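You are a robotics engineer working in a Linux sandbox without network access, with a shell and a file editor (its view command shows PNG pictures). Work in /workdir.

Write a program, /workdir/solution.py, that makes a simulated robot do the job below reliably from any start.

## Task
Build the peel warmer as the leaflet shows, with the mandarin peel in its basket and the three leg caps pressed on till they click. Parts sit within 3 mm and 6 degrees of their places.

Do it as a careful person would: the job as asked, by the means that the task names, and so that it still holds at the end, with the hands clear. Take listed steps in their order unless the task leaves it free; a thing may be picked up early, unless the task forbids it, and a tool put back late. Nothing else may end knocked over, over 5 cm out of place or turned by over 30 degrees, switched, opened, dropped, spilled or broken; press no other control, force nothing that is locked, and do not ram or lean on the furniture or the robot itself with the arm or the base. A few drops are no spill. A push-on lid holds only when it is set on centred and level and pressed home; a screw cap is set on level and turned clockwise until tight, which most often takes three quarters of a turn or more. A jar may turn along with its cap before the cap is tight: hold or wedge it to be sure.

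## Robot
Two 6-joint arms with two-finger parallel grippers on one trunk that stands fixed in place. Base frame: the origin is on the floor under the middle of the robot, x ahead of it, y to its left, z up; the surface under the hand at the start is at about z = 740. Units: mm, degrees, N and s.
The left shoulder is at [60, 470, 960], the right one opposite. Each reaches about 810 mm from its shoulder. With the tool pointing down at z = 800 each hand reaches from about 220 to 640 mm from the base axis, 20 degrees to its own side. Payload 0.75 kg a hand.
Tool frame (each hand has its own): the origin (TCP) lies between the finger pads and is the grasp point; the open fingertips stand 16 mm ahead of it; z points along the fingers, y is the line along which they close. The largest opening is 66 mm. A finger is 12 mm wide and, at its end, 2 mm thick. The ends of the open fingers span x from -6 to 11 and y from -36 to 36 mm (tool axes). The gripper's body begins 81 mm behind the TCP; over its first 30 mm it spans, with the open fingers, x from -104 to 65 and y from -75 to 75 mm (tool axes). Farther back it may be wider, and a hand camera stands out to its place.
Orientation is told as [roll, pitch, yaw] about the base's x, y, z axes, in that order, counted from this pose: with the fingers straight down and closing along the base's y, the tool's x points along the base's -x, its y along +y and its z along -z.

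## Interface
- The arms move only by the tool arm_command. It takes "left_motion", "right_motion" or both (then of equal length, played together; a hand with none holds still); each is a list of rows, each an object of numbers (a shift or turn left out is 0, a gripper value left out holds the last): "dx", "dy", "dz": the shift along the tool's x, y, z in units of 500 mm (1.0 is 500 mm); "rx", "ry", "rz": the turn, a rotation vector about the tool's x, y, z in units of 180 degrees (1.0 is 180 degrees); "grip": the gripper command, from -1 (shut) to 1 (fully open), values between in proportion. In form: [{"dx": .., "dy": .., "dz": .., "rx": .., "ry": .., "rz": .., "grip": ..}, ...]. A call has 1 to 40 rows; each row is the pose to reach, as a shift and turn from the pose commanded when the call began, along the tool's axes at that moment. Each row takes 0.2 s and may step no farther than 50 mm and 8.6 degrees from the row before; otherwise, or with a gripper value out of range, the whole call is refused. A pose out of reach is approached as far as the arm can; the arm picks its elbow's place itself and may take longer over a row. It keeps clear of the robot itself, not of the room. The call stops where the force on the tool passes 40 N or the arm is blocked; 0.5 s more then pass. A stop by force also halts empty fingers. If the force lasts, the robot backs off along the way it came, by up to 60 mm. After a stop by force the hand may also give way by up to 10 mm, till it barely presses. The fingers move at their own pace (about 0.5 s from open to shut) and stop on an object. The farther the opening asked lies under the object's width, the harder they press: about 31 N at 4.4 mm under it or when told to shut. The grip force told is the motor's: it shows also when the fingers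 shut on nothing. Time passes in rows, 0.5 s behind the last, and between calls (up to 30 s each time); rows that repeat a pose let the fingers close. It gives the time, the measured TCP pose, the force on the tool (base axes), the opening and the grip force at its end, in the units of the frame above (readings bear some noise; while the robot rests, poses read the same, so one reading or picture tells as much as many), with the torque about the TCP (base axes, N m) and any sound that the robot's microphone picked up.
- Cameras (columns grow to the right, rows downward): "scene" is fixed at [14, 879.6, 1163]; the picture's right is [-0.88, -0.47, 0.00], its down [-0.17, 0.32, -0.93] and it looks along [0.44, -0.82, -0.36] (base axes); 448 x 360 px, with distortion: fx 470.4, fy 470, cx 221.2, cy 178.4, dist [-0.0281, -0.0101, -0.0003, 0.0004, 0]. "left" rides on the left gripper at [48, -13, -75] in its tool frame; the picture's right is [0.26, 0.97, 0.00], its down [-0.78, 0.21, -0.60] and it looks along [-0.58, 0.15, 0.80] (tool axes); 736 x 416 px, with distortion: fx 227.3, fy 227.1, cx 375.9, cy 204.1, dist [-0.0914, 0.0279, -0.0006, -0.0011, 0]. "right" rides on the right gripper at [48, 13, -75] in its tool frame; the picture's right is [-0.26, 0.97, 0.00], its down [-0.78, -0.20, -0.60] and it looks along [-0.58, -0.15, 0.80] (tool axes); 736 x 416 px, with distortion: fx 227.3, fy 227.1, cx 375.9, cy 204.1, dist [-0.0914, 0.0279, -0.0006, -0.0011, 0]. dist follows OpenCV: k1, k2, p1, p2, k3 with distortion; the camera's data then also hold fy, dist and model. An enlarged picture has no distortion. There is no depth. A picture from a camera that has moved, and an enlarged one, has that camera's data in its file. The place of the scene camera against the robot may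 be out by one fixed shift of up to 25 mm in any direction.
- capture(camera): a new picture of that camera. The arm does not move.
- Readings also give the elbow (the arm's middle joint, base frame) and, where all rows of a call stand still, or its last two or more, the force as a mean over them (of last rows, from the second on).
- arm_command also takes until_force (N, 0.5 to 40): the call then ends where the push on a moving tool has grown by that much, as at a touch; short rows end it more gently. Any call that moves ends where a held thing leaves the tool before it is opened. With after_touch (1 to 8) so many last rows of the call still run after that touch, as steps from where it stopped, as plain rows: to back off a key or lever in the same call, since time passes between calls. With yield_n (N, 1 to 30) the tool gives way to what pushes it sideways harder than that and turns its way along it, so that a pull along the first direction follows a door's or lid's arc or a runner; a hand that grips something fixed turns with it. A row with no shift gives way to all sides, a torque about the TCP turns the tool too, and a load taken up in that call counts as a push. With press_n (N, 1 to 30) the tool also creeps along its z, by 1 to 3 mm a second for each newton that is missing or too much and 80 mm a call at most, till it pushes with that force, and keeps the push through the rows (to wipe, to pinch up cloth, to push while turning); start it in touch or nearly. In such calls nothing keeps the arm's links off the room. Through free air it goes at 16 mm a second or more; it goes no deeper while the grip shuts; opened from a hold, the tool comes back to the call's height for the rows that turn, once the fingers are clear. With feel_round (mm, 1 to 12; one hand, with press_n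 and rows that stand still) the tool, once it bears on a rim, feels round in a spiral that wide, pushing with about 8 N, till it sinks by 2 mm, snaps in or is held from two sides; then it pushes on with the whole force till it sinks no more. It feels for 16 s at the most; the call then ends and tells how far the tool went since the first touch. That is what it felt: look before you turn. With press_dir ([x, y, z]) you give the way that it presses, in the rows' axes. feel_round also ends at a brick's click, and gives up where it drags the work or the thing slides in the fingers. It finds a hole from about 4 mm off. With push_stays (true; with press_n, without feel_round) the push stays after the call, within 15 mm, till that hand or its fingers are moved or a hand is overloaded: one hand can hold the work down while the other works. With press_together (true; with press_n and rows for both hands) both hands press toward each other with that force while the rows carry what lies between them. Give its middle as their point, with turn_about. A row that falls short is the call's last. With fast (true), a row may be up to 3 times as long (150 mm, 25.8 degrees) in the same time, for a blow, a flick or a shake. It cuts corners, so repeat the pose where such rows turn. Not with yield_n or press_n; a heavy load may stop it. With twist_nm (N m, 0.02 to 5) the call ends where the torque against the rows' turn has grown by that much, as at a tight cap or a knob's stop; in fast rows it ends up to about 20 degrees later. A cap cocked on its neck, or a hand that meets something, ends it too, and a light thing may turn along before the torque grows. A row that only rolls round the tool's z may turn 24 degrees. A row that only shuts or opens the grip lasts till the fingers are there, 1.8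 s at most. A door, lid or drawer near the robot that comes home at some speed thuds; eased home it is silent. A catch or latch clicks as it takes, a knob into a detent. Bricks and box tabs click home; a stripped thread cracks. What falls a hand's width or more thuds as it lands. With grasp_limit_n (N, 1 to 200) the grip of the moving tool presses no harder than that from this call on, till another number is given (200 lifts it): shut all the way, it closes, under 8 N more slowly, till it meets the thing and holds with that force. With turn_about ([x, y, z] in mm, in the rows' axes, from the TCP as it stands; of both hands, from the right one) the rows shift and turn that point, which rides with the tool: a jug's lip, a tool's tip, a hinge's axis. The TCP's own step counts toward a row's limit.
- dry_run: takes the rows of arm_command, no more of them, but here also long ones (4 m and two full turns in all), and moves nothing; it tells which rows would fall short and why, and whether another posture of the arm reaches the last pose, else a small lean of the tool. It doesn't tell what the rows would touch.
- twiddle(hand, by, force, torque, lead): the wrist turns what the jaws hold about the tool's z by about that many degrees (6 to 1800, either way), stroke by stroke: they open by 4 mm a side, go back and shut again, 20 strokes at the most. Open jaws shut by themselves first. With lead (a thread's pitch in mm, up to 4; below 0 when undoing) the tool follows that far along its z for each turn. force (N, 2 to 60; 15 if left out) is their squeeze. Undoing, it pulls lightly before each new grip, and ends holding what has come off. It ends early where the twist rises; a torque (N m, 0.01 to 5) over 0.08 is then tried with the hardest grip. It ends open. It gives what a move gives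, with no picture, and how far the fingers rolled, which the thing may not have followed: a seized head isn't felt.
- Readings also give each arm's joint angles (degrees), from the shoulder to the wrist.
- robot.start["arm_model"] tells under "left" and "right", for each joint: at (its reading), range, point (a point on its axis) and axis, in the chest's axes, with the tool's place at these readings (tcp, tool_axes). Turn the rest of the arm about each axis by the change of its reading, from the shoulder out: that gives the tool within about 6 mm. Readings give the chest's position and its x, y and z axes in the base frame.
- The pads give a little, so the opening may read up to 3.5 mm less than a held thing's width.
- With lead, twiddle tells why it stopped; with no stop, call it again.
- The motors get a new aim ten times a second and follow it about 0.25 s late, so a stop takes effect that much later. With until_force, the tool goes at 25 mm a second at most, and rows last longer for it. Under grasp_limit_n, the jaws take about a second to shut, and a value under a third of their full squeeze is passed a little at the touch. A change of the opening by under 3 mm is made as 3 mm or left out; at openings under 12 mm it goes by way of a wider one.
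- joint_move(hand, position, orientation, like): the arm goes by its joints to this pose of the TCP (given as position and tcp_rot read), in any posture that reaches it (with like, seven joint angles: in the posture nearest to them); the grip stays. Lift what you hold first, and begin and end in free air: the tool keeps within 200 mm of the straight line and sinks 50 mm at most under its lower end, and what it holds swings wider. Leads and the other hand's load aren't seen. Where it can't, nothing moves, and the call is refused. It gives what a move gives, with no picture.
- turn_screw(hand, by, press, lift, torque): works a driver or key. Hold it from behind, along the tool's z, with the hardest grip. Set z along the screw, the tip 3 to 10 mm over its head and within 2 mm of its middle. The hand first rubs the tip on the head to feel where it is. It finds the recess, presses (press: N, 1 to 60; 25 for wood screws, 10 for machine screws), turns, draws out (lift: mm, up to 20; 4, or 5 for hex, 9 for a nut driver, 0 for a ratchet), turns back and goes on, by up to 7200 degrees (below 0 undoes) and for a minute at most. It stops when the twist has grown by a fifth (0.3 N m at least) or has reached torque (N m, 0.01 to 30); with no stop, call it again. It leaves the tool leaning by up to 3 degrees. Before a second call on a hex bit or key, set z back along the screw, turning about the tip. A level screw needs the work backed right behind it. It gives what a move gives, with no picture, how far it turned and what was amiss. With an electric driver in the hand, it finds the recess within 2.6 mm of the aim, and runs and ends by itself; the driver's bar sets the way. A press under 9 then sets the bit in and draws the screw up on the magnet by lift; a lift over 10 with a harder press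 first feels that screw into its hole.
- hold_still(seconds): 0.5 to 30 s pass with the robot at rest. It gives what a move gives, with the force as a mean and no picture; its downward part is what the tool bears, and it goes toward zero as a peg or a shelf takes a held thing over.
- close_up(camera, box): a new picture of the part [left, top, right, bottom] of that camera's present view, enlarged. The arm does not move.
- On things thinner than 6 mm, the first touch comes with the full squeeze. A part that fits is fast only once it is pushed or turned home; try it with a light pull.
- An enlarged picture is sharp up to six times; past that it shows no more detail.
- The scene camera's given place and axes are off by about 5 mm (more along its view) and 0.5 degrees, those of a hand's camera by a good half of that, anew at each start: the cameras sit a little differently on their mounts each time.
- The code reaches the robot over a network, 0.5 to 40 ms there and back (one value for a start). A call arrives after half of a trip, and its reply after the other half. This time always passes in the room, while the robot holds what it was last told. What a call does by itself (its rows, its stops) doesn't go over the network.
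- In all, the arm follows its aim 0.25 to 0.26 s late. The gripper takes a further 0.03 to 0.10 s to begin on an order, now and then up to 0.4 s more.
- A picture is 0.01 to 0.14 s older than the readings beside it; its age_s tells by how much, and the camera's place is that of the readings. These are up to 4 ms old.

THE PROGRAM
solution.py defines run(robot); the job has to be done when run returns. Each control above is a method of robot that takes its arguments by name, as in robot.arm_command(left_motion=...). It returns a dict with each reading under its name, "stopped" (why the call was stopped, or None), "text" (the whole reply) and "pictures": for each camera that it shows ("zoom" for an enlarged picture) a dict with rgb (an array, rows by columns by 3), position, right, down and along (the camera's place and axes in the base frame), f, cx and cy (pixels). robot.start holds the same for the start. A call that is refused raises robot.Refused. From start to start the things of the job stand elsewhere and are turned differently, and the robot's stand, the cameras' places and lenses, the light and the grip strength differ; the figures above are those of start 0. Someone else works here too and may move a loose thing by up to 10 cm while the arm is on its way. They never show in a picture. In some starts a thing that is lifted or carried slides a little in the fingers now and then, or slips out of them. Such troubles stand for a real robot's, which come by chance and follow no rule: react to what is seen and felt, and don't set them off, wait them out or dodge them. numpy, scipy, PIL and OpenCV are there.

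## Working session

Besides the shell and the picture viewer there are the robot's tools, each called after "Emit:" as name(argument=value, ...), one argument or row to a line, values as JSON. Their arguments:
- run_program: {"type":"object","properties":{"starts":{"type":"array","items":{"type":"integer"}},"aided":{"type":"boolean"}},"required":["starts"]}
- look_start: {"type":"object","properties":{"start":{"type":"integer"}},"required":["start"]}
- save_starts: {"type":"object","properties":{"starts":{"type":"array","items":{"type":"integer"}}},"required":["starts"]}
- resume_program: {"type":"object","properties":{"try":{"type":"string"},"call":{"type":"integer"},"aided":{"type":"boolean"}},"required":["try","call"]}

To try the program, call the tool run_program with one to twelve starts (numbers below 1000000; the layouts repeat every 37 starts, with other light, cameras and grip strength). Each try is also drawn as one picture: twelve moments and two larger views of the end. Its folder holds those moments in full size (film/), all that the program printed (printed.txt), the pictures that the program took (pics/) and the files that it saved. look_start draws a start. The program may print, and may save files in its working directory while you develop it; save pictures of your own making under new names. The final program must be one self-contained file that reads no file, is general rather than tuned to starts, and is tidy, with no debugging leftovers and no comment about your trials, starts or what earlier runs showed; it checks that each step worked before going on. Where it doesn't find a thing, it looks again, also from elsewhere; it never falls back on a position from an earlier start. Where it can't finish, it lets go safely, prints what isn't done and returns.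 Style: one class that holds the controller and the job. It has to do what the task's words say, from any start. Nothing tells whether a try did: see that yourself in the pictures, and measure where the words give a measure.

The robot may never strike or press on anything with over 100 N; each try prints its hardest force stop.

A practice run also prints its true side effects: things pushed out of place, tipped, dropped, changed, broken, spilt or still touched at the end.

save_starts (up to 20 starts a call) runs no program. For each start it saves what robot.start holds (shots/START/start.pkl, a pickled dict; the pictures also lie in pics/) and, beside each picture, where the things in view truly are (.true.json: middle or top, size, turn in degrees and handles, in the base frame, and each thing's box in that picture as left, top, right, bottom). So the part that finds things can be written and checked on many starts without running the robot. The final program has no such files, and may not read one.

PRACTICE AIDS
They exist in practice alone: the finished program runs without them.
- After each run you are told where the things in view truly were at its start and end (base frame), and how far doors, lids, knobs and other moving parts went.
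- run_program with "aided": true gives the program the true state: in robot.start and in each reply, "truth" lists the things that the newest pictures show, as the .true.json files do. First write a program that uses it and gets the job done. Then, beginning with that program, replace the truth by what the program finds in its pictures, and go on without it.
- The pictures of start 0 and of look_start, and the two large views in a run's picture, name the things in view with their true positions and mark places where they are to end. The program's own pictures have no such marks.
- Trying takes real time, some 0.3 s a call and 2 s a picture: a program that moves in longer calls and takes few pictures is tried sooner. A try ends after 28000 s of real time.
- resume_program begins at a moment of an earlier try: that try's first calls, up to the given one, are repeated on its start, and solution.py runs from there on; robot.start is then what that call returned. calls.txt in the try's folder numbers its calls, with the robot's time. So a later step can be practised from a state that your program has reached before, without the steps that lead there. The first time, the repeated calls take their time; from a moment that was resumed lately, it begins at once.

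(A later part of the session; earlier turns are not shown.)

```bash
cd /workdir; cat src/e_ctl.py src/f_plan.py src/h_run.py; cat tools/mk.sh tools/ed.py scratch/x7.py
```

```text
class PeelWarmerJob:
    """The arm controller and the job."""

    def __init__(self, robot):
        self.robot = robot
        self.setbacks = (RuntimeError, ValueError, cv2.error, robot.Refused)
        self.arms = {hand: self.describe_arm(hand) for hand in HANDS}
        self.table = TABLE
        self.ground = np.full(GRID.shape[:2], np.nan)
        self.relief = np.full(GRID.shape[:2], BOARD)
        self.dip = 0.0
        self.span = (-570.0, 570.0)
        self.leaflet = None
        self.sightings = []
        self.parts = [Record(kind=kind, solid=SHAPES[kind], frame=None, grip=None, home=None, last=None, fallen=False,
                             share=0.0, place=(0, 0), origin=None, attempts=0, tried=[], **vars(PARTS[kind]))
                      for kind in PARTS for _ in range(3 if kind in ("leg", "cap") else 1)]
        self.base = self.parts[0]
        self.base.home = np.eye(4)
        self.stands = []
        self.clicked = self.popped = False
        self.read(robot.start)

    @property
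    def things(self):
        """All that is known to be on the table."""
        return [thing for thing in self.parts + self.stands if thing.frame is not None]

    @property
    def assembly(self):
        """The base with all that is seated on it, as one thing."""
        members = [(thing.solid, thing.home) for thing in self.parts if thing.home is not None]
        return Record(kind="base", solid=compound(members), frame=self.base.frame)

    # ---- Arms

    def describe_arm(self, hand):
        start = self.robot.start
        model = start["arm_model"][hand]
        shoulder, elbow, wrist = (np.array(model["point"][k]) for k in (1, 3, 5))
        links = np.linalg.norm([elbow - shoulder, wrist - elbow, model["tcp"] - wrist], axis=1)
        tool, camera = self.read_pose(start, hand), self.picture_pose(start["pictures"][hand])
        mount = pose(CAMERA_PLACES[hand], tool[:3, :3].T @ camera[:3, :3])
        return Record(hand=hand, shoulder=shoulder + start["chest position"], links=links, mount=mount, eye=mount,
                      bias=(camera - tool @ mount)[:3, 3], trim=np.zeros(16), aim=None, way=np.zeros(6),
                      opening=66.0, held=None, wood=None, parked=False, slipped=False)

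    @staticmethod
    def read_pose(reading, hand):
        rotation = Rotation.from_euler("xyz", reading[hand + "_tcp_rot"], degrees=True).as_matrix()
        return pose(reading[hand + "_position"], rotation @ TOOL_DOWN)

    @staticmethod
    def picture_pose(picture):
        axes = np.array([picture["right"], picture["down"], picture["along"]]).T
        return pose(picture["position"], Rotation.from_matrix(axes).as_matrix())

    def read(self, reading):
        for hand, arm in self.arms.items():
            self.set_joints(arm, solve_joints(arm, shifted(self.read_pose(reading, hand), arm.bias)))
            arm.width = reading[hand + "_gripper_width"]
            arm.force = np.array(reading[hand + "_ft_force"])
        heard = str(reading.get("heard"))
        self.clicked |= "snap" in heard or "click" in heard
        self.popped |= "pop" in heard
        return reading

    @staticmethod
    def set_joints(arm, q):
        arm.q = q
        if arm.held:
            arm.held.frame = tool_at(arm, q) @ arm.held.grip

    def take_aim(self, arm):
        """Give the motors a known aim at the arm's present place."""
        aim = forward(arm, arm.q + lag(arm, arm.q).mean(axis=0))
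        angles = Rotation.from_matrix(aim[:3, :3] @ TOOL_DOWN).as_euler("xyz", degrees=True)
        self.read(self.robot.joint_move(hand=arm.hand, position=aim[:3, 3].tolist(), orientation=angles.tolist()))
        arm.aim = solve_joints(arm, aim)

    def send(self, arm, aims, pace=45.0, rest=2, **options):
        """Lead the motors through some joint aims, at most pace (mm) in a row, and let them rest."""
        rows, last, arm.parked = [], arm.aim, False
        for aim in aims:
            count = 1
            while True:
                steps = [last + (aim - last) * k / count for k in range(count + 1)]
                frames = [forward(arm, q) for q in steps]
                moves = np.array([twist_to(a, b) for a, b in zip(frames, frames[1:])])
                excess = max(np.linalg.norm(moves[:, :3], axis=1).max() / pace,
                             np.degrees(np.linalg.norm(moves[:, 3:], axis=1).max()) / 8,
                             np.degrees(np.abs(aim - last).max()) / count / 12)
                if excess <= 1:
                    break
                count = int(np.ceil(count * excess))
            rows += steps[1:]
            last = aim
        rows += [last] * rest
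        while rows:
            origin, batch = inverse(forward(arm, arm.aim)), []
            for q in rows[:40]:
                step = origin @ forward(arm, q)
                if batch and angle_of(step) > 150:
                    break
                values = np.r_[step[:3, 3] / 500, turn_vector(step[:3, :3]) / np.pi, arm.opening / 33 - 1]
                batch.append(dict(zip(("dx", "dy", "dz", "rx", "ry", "rz", "grip"), values.tolist())))
            reply = self.read(self.robot.arm_command(**{arm.hand + "_motion": batch}, **options))
            arm.aim, rows = rows[len(batch) - 1], rows[len(batch):]
            arm.slipped = "left the tool" in (reply["stopped"] or "")
            if reply["stopped"]:
                arm.aim = arm.q
                raise RuntimeError(reply["stopped"])
        if rest and np.abs(arm.aim - arm.q).max() > np.radians(8):
            self.take_aim(arm)
            raise RuntimeError("the arm does not get there")

    def drive(self, arm, path, pace=45.0, rest=2):
        """Bring the readings along a joint path. Each aim leads its joint by the lag that friction causes."""
        aims, last, lead = [], arm.q, np.clip(arm.aim - arm.q, *lag(arm, arm.q))
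        for q in path:
            way = np.clip((q - last) / np.radians(0.1), -1, 1)
            backward, onward = lag(arm, q)
            lead = lead + np.abs(way) * (np.where(way > 0, onward, backward) - lead)
            aims.append(q + lead)
            arm.way, last = np.where(np.abs(way) > 0.5, np.sign(way), arm.way), q
        self.send(arm, aims, pace, rest)

    def steer(self, arm, tool, point=PAD * EZ, slack=1.0, push=0.0):
        """One small, exact step toward a tool pose, with a further push (N) straight down if asked."""
        step = fine_step(arm, tool, point, slack)
        step += push * -jacobian(arm, arm.q, apply(tool, point))[2] / STIFFNESS
        play = 0.8 * np.ptp(lag(arm, arm.q), axis=0) * np.sign(step) * (step * arm.way < 0)
        arm.way = np.where(step != 0, np.sign(step), arm.way)
        self.send(arm, [arm.aim + step + play], pace=6, rest=1)
        return apply(tool_at(arm, arm.q), point) - apply(tool, point)

    def settle(self, arm, tool, point=PAD * EZ, within=(0.4, 1.5)):
        """Steer a point of the tool to its place, within some millimetres sideways and in height. Stop pushing if
        it has come down on something."""
        behind = 0.0
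        for _ in range(7):
            now = tool_at(arm, arm.q)
            miss = apply(now, point) - apply(tool, point)
            if np.hypot(*miss[:2]) < within[0] and abs(miss[2]) < within[1] and angle_of(inverse(now) @ tool) < 1.5:
                break
            above = self.steer(arm, tool, point, within[1] / within[0])[2]
            behind = behind + above if above > max(1, miss[2] - 0.5) else 0.0
            if behind > 6:
                return self.relax(arm)

    def relax(self, arm):
        """Stop pushing."""
        self.send(arm, [arm.q + np.clip(arm.aim - arm.q, *lag(arm, arm.q))], rest=1)

    def set_fingers(self, arm, opening, squeeze=200):
        arm.opening = float(min(opening, 66))
        self.send(arm, [], rest=3 if opening else 8 if squeeze < 30 else 5, grasp_limit_n=squeeze)

    # ---- Paths

    def ground_at(self, points):
        """The ground's height over the table, less the dip that the last inspected part has shown."""
        cells = np.round((points[:, :2] - GRID[0, 0, :2]) / CELL).astype(int)
        return self.relief[tuple(np.clip(cells, 0, np.array(self.relief.shape) - 1).T)] - self.dip

    def gaps(self, tool, opening, held=None, skip=(), floor=-np.inf):
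        """The distances, up to 30 mm, from the hand and what it holds to the robot's platform, the table's ends,
        the ground or a floor above it, the leaflet and each thing."""
        points = np.concatenate([*both_fingers(FINGER, opening), BODY])
        if held is not None:
            points = np.r_[points, np.c_[apply(held.grip, held.solid.hull), np.zeros(len(held.solid.hull))]]
        points, margins = apply(tool, points[:, :3]), points[:, 3]
        height = points[:, 2] - self.table
        inboard = np.minimum(points[:, 1] - self.span[0], self.span[1] - points[:, 1])
        off_platform = (points - self.arms["left"].shoulder - PLATFORM_EDGE)[:, ::2].max(axis=1)
        off_ground = height - np.maximum(self.ground_at(points), floor)
        gaps = [(gap - margins).min() for gap in (off_platform, inboard, off_ground)]
        if self.leaflet is not None:
            foot, right, left = self.leaflet
            beside = np.maximum(right - points[:, 1], points[:, 1] - left)
            gaps.append((np.maximum(foot + 0.55 * height - points[:, 0], beside) - margins).min())
        for thing in self.things:
            if thing is held or any(thing is other for other in skip):
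                continue
            local, solid = apply(inverse(thing.frame), points), thing.solid
            rough = np.max([np.hypot(*local[:, :2].T) - solid.radius, local[:, 2] - solid.height, -local[:, 2]], 0)
            near = rough - margins < 30
            if near.any():
                gaps.append((distance_to(solid, thing.frame, points[near]) - margins[near]).min())
        return np.minimum(gaps, 30)

    def clearance(self, arm, tool, floor=-np.inf):
        return self.gaps(tool, max(arm.opening, arm.width), arm.held, floor=floor).min()

    def effort(self, arm, tool, opening, rise=0.0, skip=(), leeway=0.0):
        """How awkward and how crowded it is to bring the open fingers to a pose and away again."""
        postures = [joints_for(arm, way) for way in (tool, backed(tool, 60), shifted(tool, rise * EZ))]
        cost = max(strain(q) for q in postures)
        if cost > 10 + 2 * leeway or np.abs(postures[0] - postures[1]).max() > 0.9:
            return np.inf
        gaps = self.gaps(tool, opening, skip=skip) + leeway
        on_the_way = (self.gaps(backed(tool, distance), opening, skip=skip).min() for distance in (12, 30, 55))
        if gaps.min() < 0.3 or any(gap + leeway < 1 for gap in on_the_way):
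            return np.inf
        return cost + (8 / (gaps + 1) - 0.25).sum()

    def raised(self, arm, q, height):
        """The posture with the tool at least this high, drawn in toward the shoulder as far as that needs."""
        tool = tool_at(arm, q)
        if tool[2, 3] >= height:
            return q
        tool[2, 3] = height
        inward = unit((arm.shoulder - tool[:3, 3] + 200 * tool[:3, 2]) * [1, 1, 0])
        for distance in range(0, 200, 10):
            lifted = joints_for(arm, shifted(tool, distance * inward))
            if lifted[2] > min(q[2], np.radians(25)):
                break
        return np.clip(lifted, JOINT_LOW, JOINT_HIGH)

    def route(self, arm, goal):
        """Joint waypoints to a posture: up, across and down, as low as leaves room. While a part is missing,
        the way passes over its height."""
        def least(a, b):
            count = int(np.abs(b - a).max() / np.radians(3)) + 2
            return min(self.clearance(arm, tool_at(arm, a + (b - a) * k / count), floor) for k in range(1, count))

        floor = max((BOARD + thing.solid.height for thing in self.parts if thing.frame is None), default=-np.inf)
        lowest = max(0, floor + 40 + (arm.held.solid.height if arm.held else 0))
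        wanted, best = min(8, *(self.clearance(arm, tool_at(arm, q)) for q in (arm.q, goal))) + 12, (-np.inf, None)
        for height in (lowest, *range(max(60, int(lowest) + 30), 380, 30)):
            up, over = (self.raised(arm, q, self.table + height) for q in (arm.q, goal))
            if height > lowest and up is arm.q and over is goal:
                continue
            gap = least(up, over)
            path = [q for q in (up, over) if q is not arm.q and q is not goal] + [goal]
            if gap >= wanted:
                return path
            best = max(best, (gap, path), key=lambda option: option[0])
        return best[1]

    def travel(self, arm, tool, rest=3):
        for other in self.arms.values():
            if other is not arm:
                self.park(other)
        self.drive(arm, self.route(arm, joints_for(arm, tool)), 30 if arm.held else 45, rest)

    def slide(self, arm, tool, pace=15.0, rest=1):
        """Move the fingers along a straight line to a pose."""
        start = tool_at(arm, arm.q)
        twist = twist_to(start, tool)
        count = int(np.linalg.norm(twist[:3]) / 20) + 1
        self.drive(arm, [joints_for(arm, nudged(start, twist * k / count)) for k in range(1, count + 1)], pace, rest)

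    def park(self, arm):
        if not arm.parked:
            rest = pose([arm.shoulder[0] + 230, arm.shoulder[1], self.table + 300], TOOL_DOWN)
            self.drive(arm, self.route(arm, joints_for(arm, rest)), rest=0)
            arm.parked = True

    def viewpoints(self, arm, point, distances, turns=range(-90, 91, 15), leans=range(-10, 51, 10), spins=(0,)):
        """Reachable poses from which the hand's camera sees a point clear of the fingers."""
        ray = arm.eye[:3, :3] @ unit([0, -0.5, 1])
        for distance, yaw, lean, spin in product(distances, turns, leans, spins):
            rotation = leaning(bearing(arm, point) + yaw, lean) @ about_z(spin)
            tool = pose(point - rotation @ (distance * ray + arm.eye[:3, 3]), rotation)
            q = joints_for(arm, tool)
            if strain(q) < 8:
                yield Record(tool=tool, q=q, sight=rotation @ ray, distance=distance, strain=strain(q))

    def go_look(self, arm, options, cost):
        """Go to the viewpoint of least cost that leaves the hand enough room."""
        for option in sorted(options, key=cost):
            if self.clearance(arm, option.tool) >= 28:
                return self.travel(arm, option.tool)
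        raise RuntimeError("no place to look from")

    def arm_for(self, point):
        return min(self.arms.values(), key=lambda arm: np.linalg.norm(arm.shoulder - point))


def run(robot):
    PeelWarmerJob(robot).run()
#!/bin/bash
# mk.sh extra.py : development build
cd /workdir; cat src/[a-y]_*.py tools/hooks.py "$@" > solution.py
import os; os.chdir('/workdir')
def sub(f,a,b):
    f=('src/'+f+'.py').replace('.py.py','.py') if '/' not in f else f
    s=open(f).read(); assert s.count(a)==1,(f,a,s.count(a)); open(f,'w').write(s.replace(a,b))
def fn(f,name,new):
    """replace a function or method by name"""
    import re
    f=('src/'+f+'.py').replace('.py.py','.py'); s=open(f).read(); m=list(re.finditer(r'^( *)(@staticmethod\n *)?def '+name+r'\(',s,re.M)); assert len(m)==1,(f,name,len(m)); m=m[0]
    ind=len(m.group(1)); lines=s[m.end():].split('\n'); n=1
    while n<len(lines) and (not lines[n].strip() or len(lines[n])-len(lines[n].lstrip())>ind): n+=1
    while not lines[n-1].strip(): n-=1
    end=m.end()+len('\n'.join(lines[:n]))
    open(f,'w').write(s[:m.start()]+new.strip('\n')+s[end:] if new.strip() else s[:m.start()].rstrip('\n')+s[end:])

def run(robot):
    r,j=spy(robot); j.setbacks=(RuntimeError,)
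    try: j.run()
    finally: r.save(); print('cpu',round(time.process_time()))
```

```bash
cd /workdir; cat src/g_act.py
```

```text
    # ---- Plans

    def carrier(self, thing):
        """The part that a part goes onto."""
        return next(other for other in self.parts if other.kind == thing.mate)

    def seat(self, thing):
        """Where a part is to end, on its carrier as that was last seen."""
        carrier = self.carrier(thing)
        return pose(apply(carrier.frame, [*thing.place, thing.seat - carrier.seat]), about_z(heading(self.base.frame)))

    def is_seated(self, thing, aside=2.8, above=2.5, tilt=4):
        miss = middle_of(thing) - apply(self.seat(thing), EZ * thing.solid.height / 2)
        return np.hypot(*miss[:2]) < aside and abs(miss[2]) < above and tilt_of(thing.frame) < tilt

    def is_near_seat(self, thing):
        return self.is_seated(thing, 15, 30, 40)

    def picks(self, arm, thing):
        """The ways to take hold of a part where it lies, easiest first. Those that were tried before come later."""
        tilt, options = tilt_of(thing.frame), []
        if tilt > 5 and thing.kind != "ring":
            level = np.cross(EZ, thing.frame[:3, 2]) @ thing.frame[:3, :3]
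            thing.frame = thing.frame @ pose(rotation=about_z(np.degrees(np.arctan2(-level[0], level[1]))))
        leans = (-20, -10, 0, 10, 20, 30, 40, 45, 50, 55, 60) if tilt < 45 else range(-175, 176, 5)
        azimuths = (0, 180) if 45 < tilt < 135 else range(0, 360, 15)
        for lean, side, azimuth in product(leans, (1, -1) if thing.hold[0] else (0,), azimuths):
            hold = grasp(thing.kind, lean, side, azimuth, lying=tilt > 45)
            tool = thing.frame @ hold
            if tool[2, 2] < -0.48 and not (thing.kind == "ring" and abs((azimuth + 90 * side) % 120 - 60) > 20):
                cost = self.effort(arm, tool, thing.width + 2 * thing.gap, rise=30)
                cost += 2 * sum(angle_of(inverse(failed) @ tool) < 25 for failed in thing.tried) ** 2
                if cost < np.inf:
                    options.append(Record(hold=hold, lean=lean, side=side, azimuth=azimuth, cost=cost))
        return sorted(options, key=lambda option: option.cost)

    def placing(self, arm, thing, grip, leeway=0.0):
        """The easiest way to seat a part with some grip: its cost, and where the part is let go, from its seat."""
        seat, best = self.seat(thing), (np.inf, None)
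        for drop in range(0, 46, 5) if thing.kind == "peel" else (0,):
            for spin in range(0, 360, 120 if thing.kind == "ring" else 12):
                end = pose(drop * EZ, about_z(spin))
                tool = seat @ end @ inverse(grip)
                cost = self.effort(arm, tool, thing.width + 7, thing.entry + 30, [thing], leeway) + drop / 2
                best = min(best, (cost, end), key=lambda option: option[0])
        return best

    def plan(self, arm, thing):
        """The easiest hold that serves both to pick a part up and to seat it: its cost, and the hold."""
        placings, best = {}, (np.inf, None)
        for option in self.picks(arm, thing):
            if option.cost >= best[0]:
                break
            key = (option.lean, option.side, option.azimuth % 120 if thing.kind == "ring" else 0)
            if key not in placings:
                usable = -20 <= option.lean <= (85 if thing.kind == "leg" else 60)
                placings[key] = self.placing(arm, thing, inverse(option.hold))[0] if usable else np.inf
            cost = option.cost + placings[key] + ((option.lean - 22) / 20) ** 2
            best = min(best, (cost, option.hold), key=lambda option: option[0])
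        return best

    def free_spots(self, arm, thing):
        """A few places on flat, free ground near a part, within an arm's reach. For an upright part they suit the
        arm that is nearer to its seat."""
        taker = self.arm_for(self.seat(thing)[:3, 3]) if tilt_of(thing.origin) < 45 else arm
        own, other, moved = (np.linalg.norm((GRID - point)[..., :2], axis=2)
                             for point in (arm.shoulder, taker.shoulder, thing.origin[:3, 3]))
        room = np.max([distance_transform_edt(self.ground == level) for level in (0, BOARD)], axis=0) * CELL
        for near in self.others(thing):
            room = np.minimum(room, np.linalg.norm((GRID - middle_of(near))[..., :2], axis=2) - near.solid.radius - 12)
        size = max(thing.solid.radius, thing.solid.height / 2)
        cost = np.abs(other - 410) + 3 * np.maximum(own - 600, 0) + 0.5 * moved
        cost += 3 * np.maximum(max(thing.solid.radius + 40, size + 15) - room, 0)
        cost[room < size + 6] = np.inf
        spots = []
        while len(spots) < 4 and cost.min() < np.inf:
            cell = np.unravel_index(cost.argmin(), cost.shape)
            spots.append(GRID[cell] + (self.table + self.ground[cell] - self.dip) * EZ)
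            cost[np.linalg.norm(GRID - GRID[cell], axis=2) < 60] = np.inf
        return spots

    def resting(self, arm, thing, grip, spots, leeway=0.0):
        """The easiest way to put a part down with some grip, upright if that can be, or else lying so that a
        leaning hand can take it next and stand it up: its cost and the part's pose."""
        across, best = unit(grip[1, :3] * [1, 1, 0]), (np.inf, None)
        tips = (90, -90) if thing.kind == "leg" else (0, 90, -90) if thing.kind in ROLLERS else (0,)
        for tip, spin in product(tips, range(0, 360, 20)):
            rotation = about_z(spin) @ turn(across * np.radians(tip))
            body, axis = (thing.solid.hull - EZ * thing.solid.height / 2) @ rotation.T, rotation[:, 2]
            for rank, spot in enumerate(spots):
                frame = pose(spot - EZ * body[:, 2].min() - axis * thing.solid.height / 2, rotation)
                tool = frame @ inverse(grip)
                if tool[2, 2] < -0.55:
                    cost = self.effort(arm, tool, thing.width + 7, 30, [thing], leeway) + 0.3 * rank
                    if tip and cost + 30 < best[0]:
                        onward = leaning(np.degrees(np.arctan2(-axis[1], -axis[0])), 30)
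                        onward = pose(apply(tool, PAD * EZ) + 3 * EZ, onward) @ pose(-PAD * EZ)
                        cost += min(self.effort(arm, onward, thing.width + 7, 30, [thing]), 15)
                    best = min(best, (cost + 30 * bool(tip), frame), key=lambda option: option[0])
        return best

    def plan_righting(self, arm, thing):
        """The easiest hold by which a part can be put down in a better way or place: its cost, and the hold."""
        spots, restings, best = self.free_spots(arm, thing), {}, (np.inf, None)
        for option in self.picks(arm, thing):
            key = (option.lean, option.side)
            if key not in restings:
                restings[key] = self.resting(arm, thing, inverse(option.hold), spots)[0]
            best = min(best, (option.cost + restings[key], option.hold), key=lambda option: option[0])
        return best

    # ---- Handling

    def grip_at(self, arm, thing, hold):
        """Bring the fingers round a thing, measuring it on the way, and shut them."""
        self.set_fingers(arm, thing.width + 2 * thing.gap)
        for back in (60, 25):
            (self.travel if back == 60 else self.slide)(arm, backed(thing.frame @ hold, back), rest=3)
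            before = thing.frame
            if not self.track(arm, thing, (3, 1.5)) or np.linalg.norm((thing.frame - before)[:3, 3]) > 15:
                raise RuntimeError("it is not where it was")
        tool = thing.frame @ hold
        for back in (15, 7, 2):
            self.steer(arm, backed(tool, back))
        self.settle(arm, tool, within=(0.9, 0.7))
        self.set_fingers(arm, 0, thing.squeeze)
        if not thing.width - 8 < arm.width < thing.width + 5:
            raise RuntimeError("the fingers did not close on it")

    def pick(self, arm, thing, hold):
        self.grip_at(arm, thing, hold)
        tool = tool_at(arm, arm.q)
        thing.grip, thing.origin, arm.held = inverse(tool) @ thing.frame, thing.frame, thing
        if thing.kind == "leg":
            for height in (3, 7, 12, 17):
                self.steer(arm, shifted(tool, height * EZ), thing.grip[:3, 3])
        self.slide(arm, shifted(tool, 35 * EZ), rest=3)
        self.check_hold(arm)

    def check_hold(self, arm):
        """Measure how the held part lies in the fingers."""
        thing = arm.held
        if arm.width < thing.width - 8 or not self.track(arm, thing, (2, 4)) and thing.kind != "peel":
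            raise RuntimeError("it is not seen in the fingers")

    def lower(self, arm, tool, point, force):
        """Let a point of a held part down to its place, giving way sideways and pushing lightly where it sticks.
        Tells how far above that place it has come to rest."""
        start = tool_at(arm, arm.q)
        miss, behind, push = apply(start, point) - apply(tool, point), 0.0, 0.0
        tool = shifted(start, -miss)
        while miss[2] > (0.6 if behind < 2 else 1.3):
            stuck = behind > 5
            if stuck and push >= force:
                break
            step = 0.0 if stuck else np.clip(miss[2], 1.5, 3.0)
            wanted = np.r_[0.4 * miss[:2], miss[2] - step]
            after = wanted + self.steer(arm, shifted(tool, wanted), point, push=1.6 * stuck)
            sunk, miss = miss[2] - after[2], after
            behind, push = max(0.0, behind + step - sunk), max(0.0, push + 1.6 * stuck - sunk / 2)
        return miss[2]

    def off_axis(self, arm, thing):
        """The level shift from the axis of the base and its legs to a nested part that has just been measured."""
        nested = [other for other in self.things if other.kind in NESTED]
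        firm = compound([(other.solid, other.home) for other in self.parts
                         if other.home is not None and other.kind not in (*NESTED, "peel")])
        view = self.close_look(arm, self.assembly)
        fit = refine(view, firm, self.base.frame, (3, 0.5), nested, (14,) + BLUR)
        place = apply(fit.frame if fit.found > FOUND else self.base.frame, thing.seat * EZ)
        return (thing.frame[:3, 3] - DEPTH_BIAS * unit(middle_of(thing) - view.frame[:3, 3]) - place) * [1, 1, 0]

    def centre(self, arm, thing):
        """Shift a nested part through its play toward the base's axis, so that the plays do not add up."""
        self.relax(arm)
        self.sight(arm, thing)
        if self.track(arm, thing, (2, 4)):
            aside = self.off_axis(arm, thing)
            self.settle(arm, shifted(tool_at(arm, arm.q), -aside), thing.grip[:3, 3], (1.0, 2.0))

    def press(self, arm, point, limit):
        """Push straight down, harder and harder, until it clicks or the force has reached a limit."""
        start = tool_at(arm, arm.q)
        for _ in range(12):
            sunk = (apply(tool_at(arm, arm.q), point) - apply(start, point))[2]
            if self.clicked or np.linalg.norm(arm.force) > limit or sunk < -12:
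                break
            self.steer(arm, shifted(start, sunk * EZ), point, push=4.0)

    def press_cap(self, cap):
        """Press a cap that is on its pin with the tips of the shut fingers."""
        top, options = apply(cap.frame, cap.solid.height * EZ), []
        for arm, turn_by, lean in product(self.arms.values(), range(-60, 61, 20), (0, 10, 20, 30, 40)):
            tip = np.array([min(lean / 4, 4), 0, 16])
            rotation = leaning(bearing(arm, top) + turn_by, lean)
            tool = pose(top - rotation @ tip, rotation)
            options.append((self.effort(arm, tool, 0, 30, [cap]) + lean / 20, arm, tool, tip))
        cost, arm, tool, tip = min(options, key=lambda option: option[0])
        if cost == np.inf:
            raise RuntimeError("there is no way to press it")
        self.set_fingers(arm, 0)
        self.travel(arm, backed(tool, 70))
        if not self.track(arm, cap, (3, 1.5)):
            raise RuntimeError("it is not where it was")
        tool = shifted(tool, apply(cap.frame, cap.solid.height * EZ) - top)
        self.slide(arm, shifted(tool, 10 * EZ))
        self.settle(arm, shifted(tool, 4 * EZ), tip)
        self.clicked = False
        self.lower(arm, shifted(tool, -11 * EZ), tip, 8)
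        self.press(arm, tip, 33)
        self.relax(arm)
        self.slide(arm, backed(shifted(tool, 15 * EZ), 50), rest=3)
        return self.clicked or self.track(arm, cap, (2, 2)) and self.is_seated(cap)

    def let_go(self, arm):
        thing = arm.held
        self.relax(arm)
        arm.held = None
        self.set_fingers(arm, thing.width + 7)
        tool = tool_at(arm, arm.q)
        self.steer(arm, shifted(backed(tool, 4), 2 * EZ))
        self.slide(arm, backed(tool, 60), rest=3)

    def sight(self, arm, thing):
        """Measure the base, and the part that another goes onto. Tells whether either was seen."""
        seen, carrier = self.track(arm, self.base, (3, 0.5)), self.carrier(thing)
        return carrier is not self.base and self.track(arm, carrier, (1.2 if seen else 3, 0.4)) or seen

    def put_on(self, arm, thing):
        """Carry a held part to its seat, line it up by sight and set it in. Where it sticks, lift it and aim anew."""
        def above(height, aside=(0, 0)):
            return shifted(self.seat(thing) @ end, [*aside, max(height - end[2, 3], 0)]) @ inverse(thing.grip)

        for first in (True, False):
            end = self.placing(arm, thing, thing.grip, leeway=2.0)[1]
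            if end is None:
                raise RuntimeError("it cannot be seated as it lies in the fingers")
            self.travel(arm, above(thing.entry + 35))
            self.check_hold(arm)
            if self.sight(arm, thing) or not first:
                break
            self.find_base_again(arm)
        self.slide(arm, above(thing.entry + 16), rest=3)
        for aside in SEARCH_PATTERN:
            for height in (thing.entry + 9, thing.entry + 4):
                self.check_hold(arm)
                self.sight(arm, thing)
                self.settle(arm, above(height, aside), thing.grip[:3, 3], (0.8, 2.0))
            self.settle(arm, above(thing.entry + 1.5, aside), thing.grip[:3, 3], (0.45, 1.5))
            self.clicked = False
            left = self.lower(arm, above(0, aside), thing.grip[:3, 3], {"peel": 0, "cap": 8}.get(thing.kind, 4))
            if left < thing.entered:
                if thing.kind == "cap":
                    self.press(arm, thing.grip[:3, 3], 26)
                if thing.kind in NESTED:
                    self.centre(arm, thing)
                return self.let_go(arm)
            self.relax(arm)
            self.slide(arm, shifted(tool_at(arm, arm.q), (thing.entry + 22 - left) * EZ))
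            self.slide(arm, above(thing.entry + 14), rest=3)
        raise RuntimeError("it does not go in")

    def put_down(self, arm, thing):
        """Put a held part on free ground, or else back where it was."""
        frame = self.resting(arm, thing, thing.grip, self.free_spots(arm, thing), leeway=1.0)[1]
        if frame is None or thing.kind == "leg" and tilt_of(thing.origin) < 10:
            frame = thing.origin
        tool, point = frame @ inverse(thing.grip), thing.grip[:3, 3]
        self.travel(arm, shifted(tool, 45 * EZ))
        self.slide(arm, shifted(tool, 22 * EZ))
        self.settle(arm, shifted(tool, 19 * EZ), point)
        self.lower(arm, shifted(tool, -1.5 * EZ), point, 1)
        self.let_go(arm)
        thing.fallen = thing.fallen or tilt_of(frame) > 45

    def has_dropped(self, arm):
        """Whether the held part is gone. The opening cannot tell that of a part held by its thin wall."""
        thing = arm.held
        return arm.width < thing.width - 8 or arm.slipped or thing.hold[0] > 0 and not self.track(arm, thing, (2, 4))

    def recover(self, arm):
        """Get a hand clear after a setback, putting down what it still holds. A leg that drops over its stand is
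        looked for there first."""
        thing = arm.held
        if thing and self.has_dropped(arm):
            thing.fallen, arm.held = True, None
            if thing.kind == "leg" and np.linalg.norm((thing.frame - thing.origin)[:3, 3]) < 45:
                thing.frame = thing.origin
            elif not self.is_near_seat(thing):
                self.lose(thing)
        if arm.held:
            self.slide(arm, shifted(tool_at(arm, arm.q), 30 * EZ))
            self.take_aim(arm)
            self.track(arm, thing, (2, 4))
            self.put_down(arm, thing)
        elif not arm.parked:
            if tool_at(arm, arm.q)[2, 3] < self.table + 200:
                self.set_fingers(arm, max(arm.opening, arm.width + 10))
                self.slide(arm, backed(tool_at(arm, arm.q), 40))
            self.take_aim(arm)

    # ---- The job

    def peel_is_in(self, arm, peel):
        """Whether a warm colour is seen at the bottom of the grey basket."""
        basket = self.carrier(peel)
        self.set_fingers(arm, 0)
        options = self.viewpoints(arm, middle_of(basket), (200, 240, 280))
        self.go_look(arm, options, lambda o: o.strain + 30 * o.sight[2])
        self.sight(arm, peel)
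        view = self.close_look(arm, basket)
        steps = range(-24, 25, 3)
        places = apply(basket.frame, [p for p in product(steps, steps, (4, 12, 20)) if np.hypot(*p[:2]) < 25])
        places = places[~hidden_by_solid(basket.solid, basket.frame, places, view.frame[:3, 3])]
        red, _, blue = sample(view.tone, project(view, places)[0][None])[0].T
        return np.ptp(np.percentile(red - blue, [10, 88])) > 0.18

    def sits(self, arm, thing):
        """Check that a part is in its seat. A cap that is on its pin but has not clicked is pressed home."""
        if thing.kind == "peel":
            return self.peel_is_in(arm, thing)
        if thing.kind == "cap" and self.clicked:
            return True
        self.sight(arm, thing)
        before, thing.frame = thing.frame, self.seat(thing)
        if self.track(arm, thing, (2, 2), strict=True):
            if thing.kind == "cap" and self.is_seated(thing, 5, 12, 25):
                return self.press_cap(thing)
            if self.is_seated(thing):
                return thing.kind != "lid" or np.linalg.norm(self.off_axis(arm, thing)) < 2.1 + 0.2 * thing.attempts
        thing.frame = before
        return False

    def mount(self, thing):
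        """One attempt at a part: seat it, or put it down so that it can be seated. Tells whether it sits."""
        may_sit = thing.fallen and (thing.frame is None or self.is_near_seat(thing))
        if may_sit or self.base.last is not None:
            arm = self.arm_for(middle_of(self.base))
            self.find_base_again(arm)
            if may_sit and self.sits(arm, thing):
                return True
        arm = self.inspect(thing)
        if thing.kind == "cap" and self.is_seated(thing, 5, 12, 25):
            return self.press_cap(thing)
        if self.is_near_seat(thing) and self.sits(arm, thing):
            return True
        thing.origin = thing.frame
        for plan in (self.plan, self.plan_righting):
            _, hold, arm = min(((*plan(arm, thing), arm) for arm in self.arms.values()), key=lambda option: option[0])
            if hold is not None:
                break
        else:
            raise RuntimeError("there is no way to take it")
        thing.tried.append(thing.frame @ hold)
        self.pick(arm, thing, hold)
        if plan == self.plan_righting:
            self.put_down(arm, thing)
            return False
        self.put_on(arm, thing)
        thing.fallen = True
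        return self.sits(arm, thing)

    def next_part(self, kind):
        """A loose part of some kind. Legs and caps go first to the socket that is farthest from their arm."""
        loose = [thing for thing in self.parts if thing.kind == kind and thing.home is None]
        thing = min(loose, key=lambda t: np.inf if t.frame is None else t.frame[0, 3])
        if kind in ("leg", "cap"):
            shoulder = self.arms["left" if kind == "leg" else "right"].shoulder
            taken = [other.place for other in self.parts if other.kind == kind and other.home is not None]
            thing.place = max(set(SOCKETS) - set(taken),
                              key=lambda place: np.linalg.norm(apply(self.base.frame, [*place, 0]) - shoulder))
        return thing

    def get_clear(self):
        """Free both hands; where a held part cannot be put down, try again, and at last just let it go."""
        for arm in self.arms.values():
            for last in (False, False, True):
                try:
                    if last and arm.held:
                        self.let_go(arm)
                    self.recover(arm)
                    break
                except self.setbacks as setback:
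                    print(f"{arm.hand} hand: {setback}")

    def fit_part(self, thing):
        """Work at a part until it sits. Tells whether that came about."""
        self.clicked = False
        while thing.attempts < 12:
            try:
                if self.mount(thing):
                    thing.home = pose([*thing.place, thing.seat])
                    self.move_base(self.base.frame)
                    return True
                print(f"{thing.name}: not seated yet")
            except self.setbacks as setback:
                print(f"{thing.name}: {setback}")
                self.get_clear()
            thing.attempts += 1
        return False

    def check_caps(self):
        """See to each fitted cap again. Only a press tells whether it is still home."""
        self.popped = False
        for cap in self.parts:
            if cap.kind == "cap" and cap.home is not None:
                cap.home, cap.attempts, cap.fallen = None, 0, True
                self.fit_part(cap)

    def build(self):
        self.get_ready()
        point = self.base.frame[:3, 3] + 50 * EX
        self.look_over(self.arm_for(point), point, (360, 400), slope=0.35)
        self.find(self.parts)
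        for kind in [thing.kind for thing in self.parts[1:]]:
            thing = self.next_part(kind)
            if not self.fit_part(thing):
                raise RuntimeError(f"the {thing.name} could not be fitted")
            if self.popped:
                self.check_caps()

    def run(self):
        try:
            self.build()
        except self.setbacks as setback:
            print(f"Giving up: {setback}")
            self.get_clear()
        for arm in self.arms.values():
            try:
                self.park(arm)
            except self.setbacks as setback:
                print(f"{arm.hand} hand: {setback}")
        missing = [thing.name for thing in self.parts if thing.home is None]
        print("Not fitted: " + ", ".join(missing) if missing else "The peel warmer is built.")
```

```bash
cd /workdir; cat src/c_tint.py; cat scratch/cal2.py; cat tools/final.py
```

```text
# ---- Finding parts in pictures

# Warmth, greenness and lightness against the table's wood (logarithmic): the mean, then the spread.
MATERIALS = {
    "wood": ((-0.02, 0.0, -0.05), (0.12, 0.03, 0.3)),
    "board": ((-1.05, -0.05, -0.25), (0.11, 0.03, 0.35)),
    "teal": ((-1.0, 0.2, -0.1), (0.2, 0.08, 0.35)),
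    "white": ((-0.45, -0.03, 0.55), (0.1, 0.03, 0.2)),
    "grey": ((-0.55, -0.05, 0.0), (0.22, 0.04, 0.25)),
    "black": ((-0.55, -0.05, -0.7), (0.17, 0.035, 0.28)),
    "brass": ((0.2, 0.2, -0.6), (0.6, 0.14, 0.3)),
    "copper": ((0.6, -0.1, -0.25), (0.45, 0.06, 0.45)),
    "orange": ((1.2, 0.2, -0.2), (0.5, 0.22, 0.25)),
    "red": ((0.35, -0.42, -0.45), (0.25, 0.1, 0.25)),
}


def in_the_clear(view, points):
    """The pixels of some points, and which of them lie in the view clear of the shut gripper."""
    pixels, depth = project(view, points)
    ray = (pixels - view.centre) / view.f
    return pixels, inside(view, pixels) & (depth > 50) & (ray[..., 1] < 0.3 * ray[..., 0] ** 2 - 0.27)


def well_seen(camera, points):
    """Which points on the table a hand's camera would show well, with some room round them."""
    local = apply(inverse(camera), points)
    x, y = local[..., :2].T / np.maximum(local[..., 2], 1)
    near = np.linalg.norm(local, axis=-1) < 1.4 * (camera[2, 3] - points[..., 2])
    return near & (np.abs(x) < 1.2) & (y > -0.75) & (y < 0.3 * x ** 2 - 0.36)


def wood_colour(view, table_points):
    pixels, seen = in_the_clear(view, table_points)
    colours = sample(view.smooth, pixels[seen][None, ::7])[0]
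    warm = colours[:, 0] > 1.3 * colours[:, 2]
    return np.median(colours[warm], axis=0) if warm.sum() > 30 else None


def material_maps(view, wood):
    """For each material, how likely each pixel shows it."""
    red, green, blue = cv2.split(np.log(view.smooth / wood.astype(np.float32) + 0.1))
    traits = red - blue, green - (red + blue) / 2, (red + green + blue) / 3
    odds = {}
    for name, (mean, spread) in MATERIALS.items():
        distance = sum(((t - m) / s) ** 2 for t, m, s in zip(traits, mean, spread))
        odds[name] = np.exp(-0.5 * distance) / spread[0] / spread[1]
    total = sum(odds.values()) + 1e-3
    return {name: chance / total for name, chance in odds.items()}


def table_mask(floor):
    """The table's part of a picture: the hull round its largest stretches of wood and board."""
    count, labels, stats, _ = cv2.connectedComponentsWithStats(cv2.dilate(np.uint8(floor > 0.6), np.ones((7, 7))))
    mask = np.zeros(floor.shape, np.float32)
    if count > 1:
        cv2.fillConvexPoly(mask, cv2.convexHull(cv2.findNonZero(np.uint8(labels == 1 + stats[1:, 4].argmax()))), 1)
    return mask


def relief_of(ground):
    """The ground's height everywhere: a board's within each board's rectangle, and wherever no bare table is near."""
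    raised = np.uint8(distance_transform_edt(ground != 0) * CELL > 25)
    boards = cv2.morphologyEx(np.uint8(ground == BOARD), cv2.MORPH_OPEN, np.ones((5, 5)))
    for contour in cv2.findContours(boards, cv2.RETR_EXTERNAL, cv2.CHAIN_APPROX_SIMPLE)[0]:
        cv2.fillConvexPoly(raised, np.int32(np.round(cv2.boxPoints(cv2.minAreaRect(contour)))), 1)
    return np.where(np.isnan(ground), BOARD * cv2.dilate(raised, np.ones((3, 3))), ground)


def silhouette(view, thing):
    """The pixels that a thing covers."""
    mask = np.zeros(view.rgb.shape[:2], np.uint8)
    pixels, depth = project(view, apply(thing.frame, thing.solid.hull))
    if depth.min() > 20:
        cv2.fillConvexPoly(mask, cv2.convexHull(np.round(pixels).astype(np.int32)), 1)
    return cv2.dilate(mask, np.ones((5, 5))) > 0


def coverage(view, chances, points):
    """The mean chance over each row of points, and the share of them that is in view."""
    pixels, seen = in_the_clear(view, points)
    return (sample(chances, pixels) * seen).sum(axis=1) / np.maximum(seen.sum(axis=1), 1), seen.mean(axis=1)


def likeness(view, chances, free, solid, rotation, places):
    """How much a solid, with free table round it, seems to have its middle at each place."""
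    body = (solid.skin - EZ * solid.height / 2) @ rotation.T
    share, seen = coverage(view, chances, places[:, None] + body)
    phi = np.arange(16) * np.pi / 8
    around = (np.hypot(body[:, 0], body[:, 1]).max() + 12) * np.c_[np.cos(phi), np.sin(phi), 0 * phi]
    around[:, 2] = body[:, 2].min()
    return share * coverage(view, free, places[:, None] + around)[0] ** 2 * (seen > 0.85)


def rim_likeness(view, solid, places):
    """How much the bright rim of a clear tube seems to stand over each place for its middle."""
    lines = cv2.dilate(cv2.morphologyEx(view.tone.mean(axis=2), cv2.MORPH_TOPHAT, np.ones((7, 7))), np.ones((3, 3)))
    phi = np.arange(24) * np.pi / 12
    tops, circle = places[:, None] + EZ * solid.height / 2, np.c_[np.cos(phi), np.sin(phi), 0 * phi]
    on, within, beyond = (sample(lines, project(view, tops + circle * (solid.radius + d))[0]) for d in (-1.5, -10, 7))
    return np.clip(20 * (on - np.maximum(within, beyond)), -1, 1).mean(axis=1)


def best_places(places, scores, apart):
    """The three best of some places, each with its score, that lie well apart."""
    best = []
    while len(best) < 3 and scores.max(initial=0) > 0:
        best.append((scores.max(), places[scores.argmax()]))
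        scores = scores * (np.linalg.norm(places - best[-1][1], axis=1) > apart)
    return best


def attitudes(kind, fallen=False):
    """The ways in which a part may rest, in groups, each with how far off (degrees) it may be:
    upright, aslant on an edge, on its side, upside down, on a facet of its dome."""
    spins = [about_z(a) for a in (range(0, 120, 12) if kind in ("base", "ring") else [0])]

    def tipped(degrees, count):
        return [turn(about_z(360 * k / count) @ EY * np.radians(degrees)) @ spin
                for k in range(count) for spin in spins]

    if len(spins) > 1:
        return [(spins, 5)] + ([(tipped(12, 5), 8)] if fallen else [])
    if kind == "leg":
        return [(spins, 0.5)] + ([(tipped(90, 72), 3), (tipped(8, 8) + tipped(18, 18), 5)] if fallen else [])
    side = {"basket": tipped(69, 30), "pot": tipped(77, 30)}.get(kind, tipped(90, 18))
    over = [(side, 4), (tipped(180, 1), 1)] if fallen or kind == "cap" else []
    facets = [(tipped(143, 12) + tipped(117, 15), 5)] if kind == "cap" else []
    return [(spins, 2), (tipped(12, 6) + tipped(25, 8), 6)] + over + facets


def middle_of(thing):
    return apply(thing.frame, EZ * thing.solid.height / 2)


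def tilt_of(frame):
    return angle(frame[:3, 2], EZ)


def cap_end_agrees(view, frame):
    """Whether the end of a cap that faces the view is dark if it is the hollow one, and light if it is the top."""
    solid = SHAPES["cap"]
    facing = unit(view.frame[:3, 3] - frame[:3, 3]) @ frame[:3, 2]
    end = np.array([(0, 0, 0), (2, 0, 0), (-2, 0, 0), (0, 2, 0), (0, -2, 0)]) + EZ * solid.height * (facing > 0)
    end, body = (sample(view.smooth, project(view, apply(frame, p))[0][None])[0, :, 0] for p in (end, solid.skin))
    return abs(facing) < 0.45 or (end.mean() < 0.65 * np.percentile(body, 70)) == (facing < 0)


def recognise(view, kind, middle, reach, others=(), fallen=False, depths=(1,), heights=(0, np.inf)):
    """The best fit of a part that has its middle seen near a point and rests, in any way, between two heights."""
    solid, eye, fits = SHAPES[kind], view.frame[:3, 3], []
    end_for_end = pose(solid.height * EZ, turn(np.pi * EY))
    for rotations, slack in attitudes(kind, fallen):
        trials = [pose(eye + (middle - eye) * depth - rotation[:, 2] * solid.height / 2, rotation)
                  for rotation in rotations for depth in depths]
        for trial in search(view, solid, trials, reach, others, keep=3):
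            fits.append(refine(view, solid, trial, (6, slack), others))
            for _ in range(3 if kind == "leg" and tilt_of(trial) > 45 else 0):
                fits.append(refine(view, solid, fits[-1].frame @ end_for_end, (6, slack), others))

    def merit(fit):
        return fit.found * fit.count ** 0.3 * (0.7 if kind == "cap" and not cap_end_agrees(view, fit.frame) else 1)

    if fits and kind in ("base", "ring"):
        best = max(fits, key=merit).frame
        fits += [refine(view, solid, best @ pose(rotation=about_z(a)), (3, 3), others) for a in range(10, 120, 10)]
    resting = [fit for fit in fits if heights[0] < apply(fit.frame, solid.hull)[:, 2].min() < heights[1]]
    best = max(resting, key=merit, default=None)
    if best and kind in REVERSIBLE and best.frame[:3, 2] @ (eye - middle) < 0:
        best.frame = best.frame @ end_for_end
    return best
__name__='x'
exec(open('/workdir/scratch/cal.py').read())
from multiprocessing import get_context
def one(path):
    run=path.split('/')[-2]; n=int(run.split('start')[1])
    log=pickle.load(open(path,'rb')); j=mk(n%37); out=[]; seenh=[]
    for i,d in enumerate(log):
        if d['tag'] or 'survey' in d.get('stack',[]): break
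        if d['call']!='close_up' or 'q' not in d or d['op']>10: continue
        arm=j.arms[d['h']]
        if not hasattr(arm,'own'):
            # the mount of that start, from the picture's place and the logged joints
            p=list(d['pictures'].values())[0]; m=inverse(forward(arm,d['q']))@camframe(p); arm.mount=arm.eye=pose(CAMERA_PLACES[d['h']],m[:3,:3]); arm.own=1
        v=vw(d,camera_at(arm,d['q'],arm.trim)); v.fingers=finger_hulls(v.frame@inverse(d['cam'])@d['tool'],d['op'])
        first='rec' in d
        if first:
            r=d['rec'][2]
            if r is None or r[1]<=FOUND: continue
            if d['h'] in seenh: out.append('RESTART'); break
            seenh.append(d['h'])
            fit=Record(frame=v.frame@inverse(d['cam'])@r[0],found=r[1]); j.base.frame=pose([*fit.frame[:2,3],j.table],about_z(heading(fit.frame)))
        else:
            middle=middle_of(j.base)
            trials=[shifted(j.base.frame,(middle-v.frame[:3,3])*k) for k in (-.03,0,.03)]
            fit=max((refine(v,j.base.solid,t,(20,10)) for t in search(v,j.base.solid,trials,30)),key=lambda f:f.found)
        whole=in_the_clear(v,apply(fit.frame,j.base.solid.hull[:34]))[1].mean()
        if fit.found>FOUND:
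            j.sightings.append((arm,d['q'],inverse(v.frame)@fit.frame)); m=j.adjust(); out.append(('|' if first else '')+f'{m:.1f}'+(f'({whole:.2f})' if whole<1 else ''))
        else: out.append(f'x{fit.found:.2f}')
    res=np.abs(FIT[0].fun[:6*len(j.sightings)]).reshape(-1,6).max(1)
    return f"{run} {' '.join(out)}  worst#{res.argmax()}"
import __main__; __main__.one=one; one.__module__='__main__'
paths={}
for p in sorted(glob.glob('/workdir/runs/0[345]*/log.pkl')): paths[p.split('start')[1]]=p
with get_context('fork').Pool(2) as p:
    for s in p.imap(one,sorted(paths.values())): print(s,flush=True)
import re,glob,ast,sys,collections
s=''.join(open(f).read() for f in sorted(glob.glob('/workdir/src/[a-y]_*.py')))
s=re.sub(r'\n{4,}','\n\n\n',s)
s=re.sub(r"(?<!----)(\n+)((?:# ---- [^\n]*\n\n)?(?:#[^\n]*\n)*(?:def|class) )",lambda m:"\n\n\n"+m.group(2),s); s=re.sub(r"\n+(# ---- [^\n]*)\n+(?=(def )?)",lambda m:"\n\n\n"+m.group(1)+"\n\n"+("\n" if m.group(2) else ""),s)
open(sys.argv[1],'w').write(s)
t=ast.parse(s)
uses=collections.Counter([n.id for n in ast.walk(t) if isinstance(n,ast.Name) and isinstance(n.ctx,ast.Load)]+[n.attr for n in ast.walk(t) if isinstance(n,ast.Attribute) and isinstance(n.ctx,ast.Load)])
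for n in ast.walk(t):
    if isinstance(n,ast.FunctionDef):
        if not uses[n.name] and n.name!='__init__': print('unused def',n.name)
        loads={x.id for x in ast.walk(n) if isinstance(x,ast.Name) and isinstance(x.ctx,ast.Load)}
        for x in ast.walk(n):
            if isinstance(x,ast.Name) and isinstance(x.ctx,ast.Store) and x.id not in loads and x.id!='_': print('unused local',n.name,x.id)
            if isinstance(x,ast.arg) and x.arg not in loads and x.arg!='self': print('unused arg',n.name,x.arg)
    if isinstance(n,ast.Name) and isinstance(n.ctx,ast.Store) and not uses[n.id] and n.id!='_': print('unused',n.id)
    if isinstance(n,ast.Call) and getattr(n.func,'id','')=='Record':
        for k in n.keywords:
            if k.arg and not uses[k.arg]: print('unused field',k.arg)
for i,l in enumerate(s.split('\n')):
    if len(l)>120: print('long',i+1,len(l))
print(len(s.split('\n')),'lines')
```

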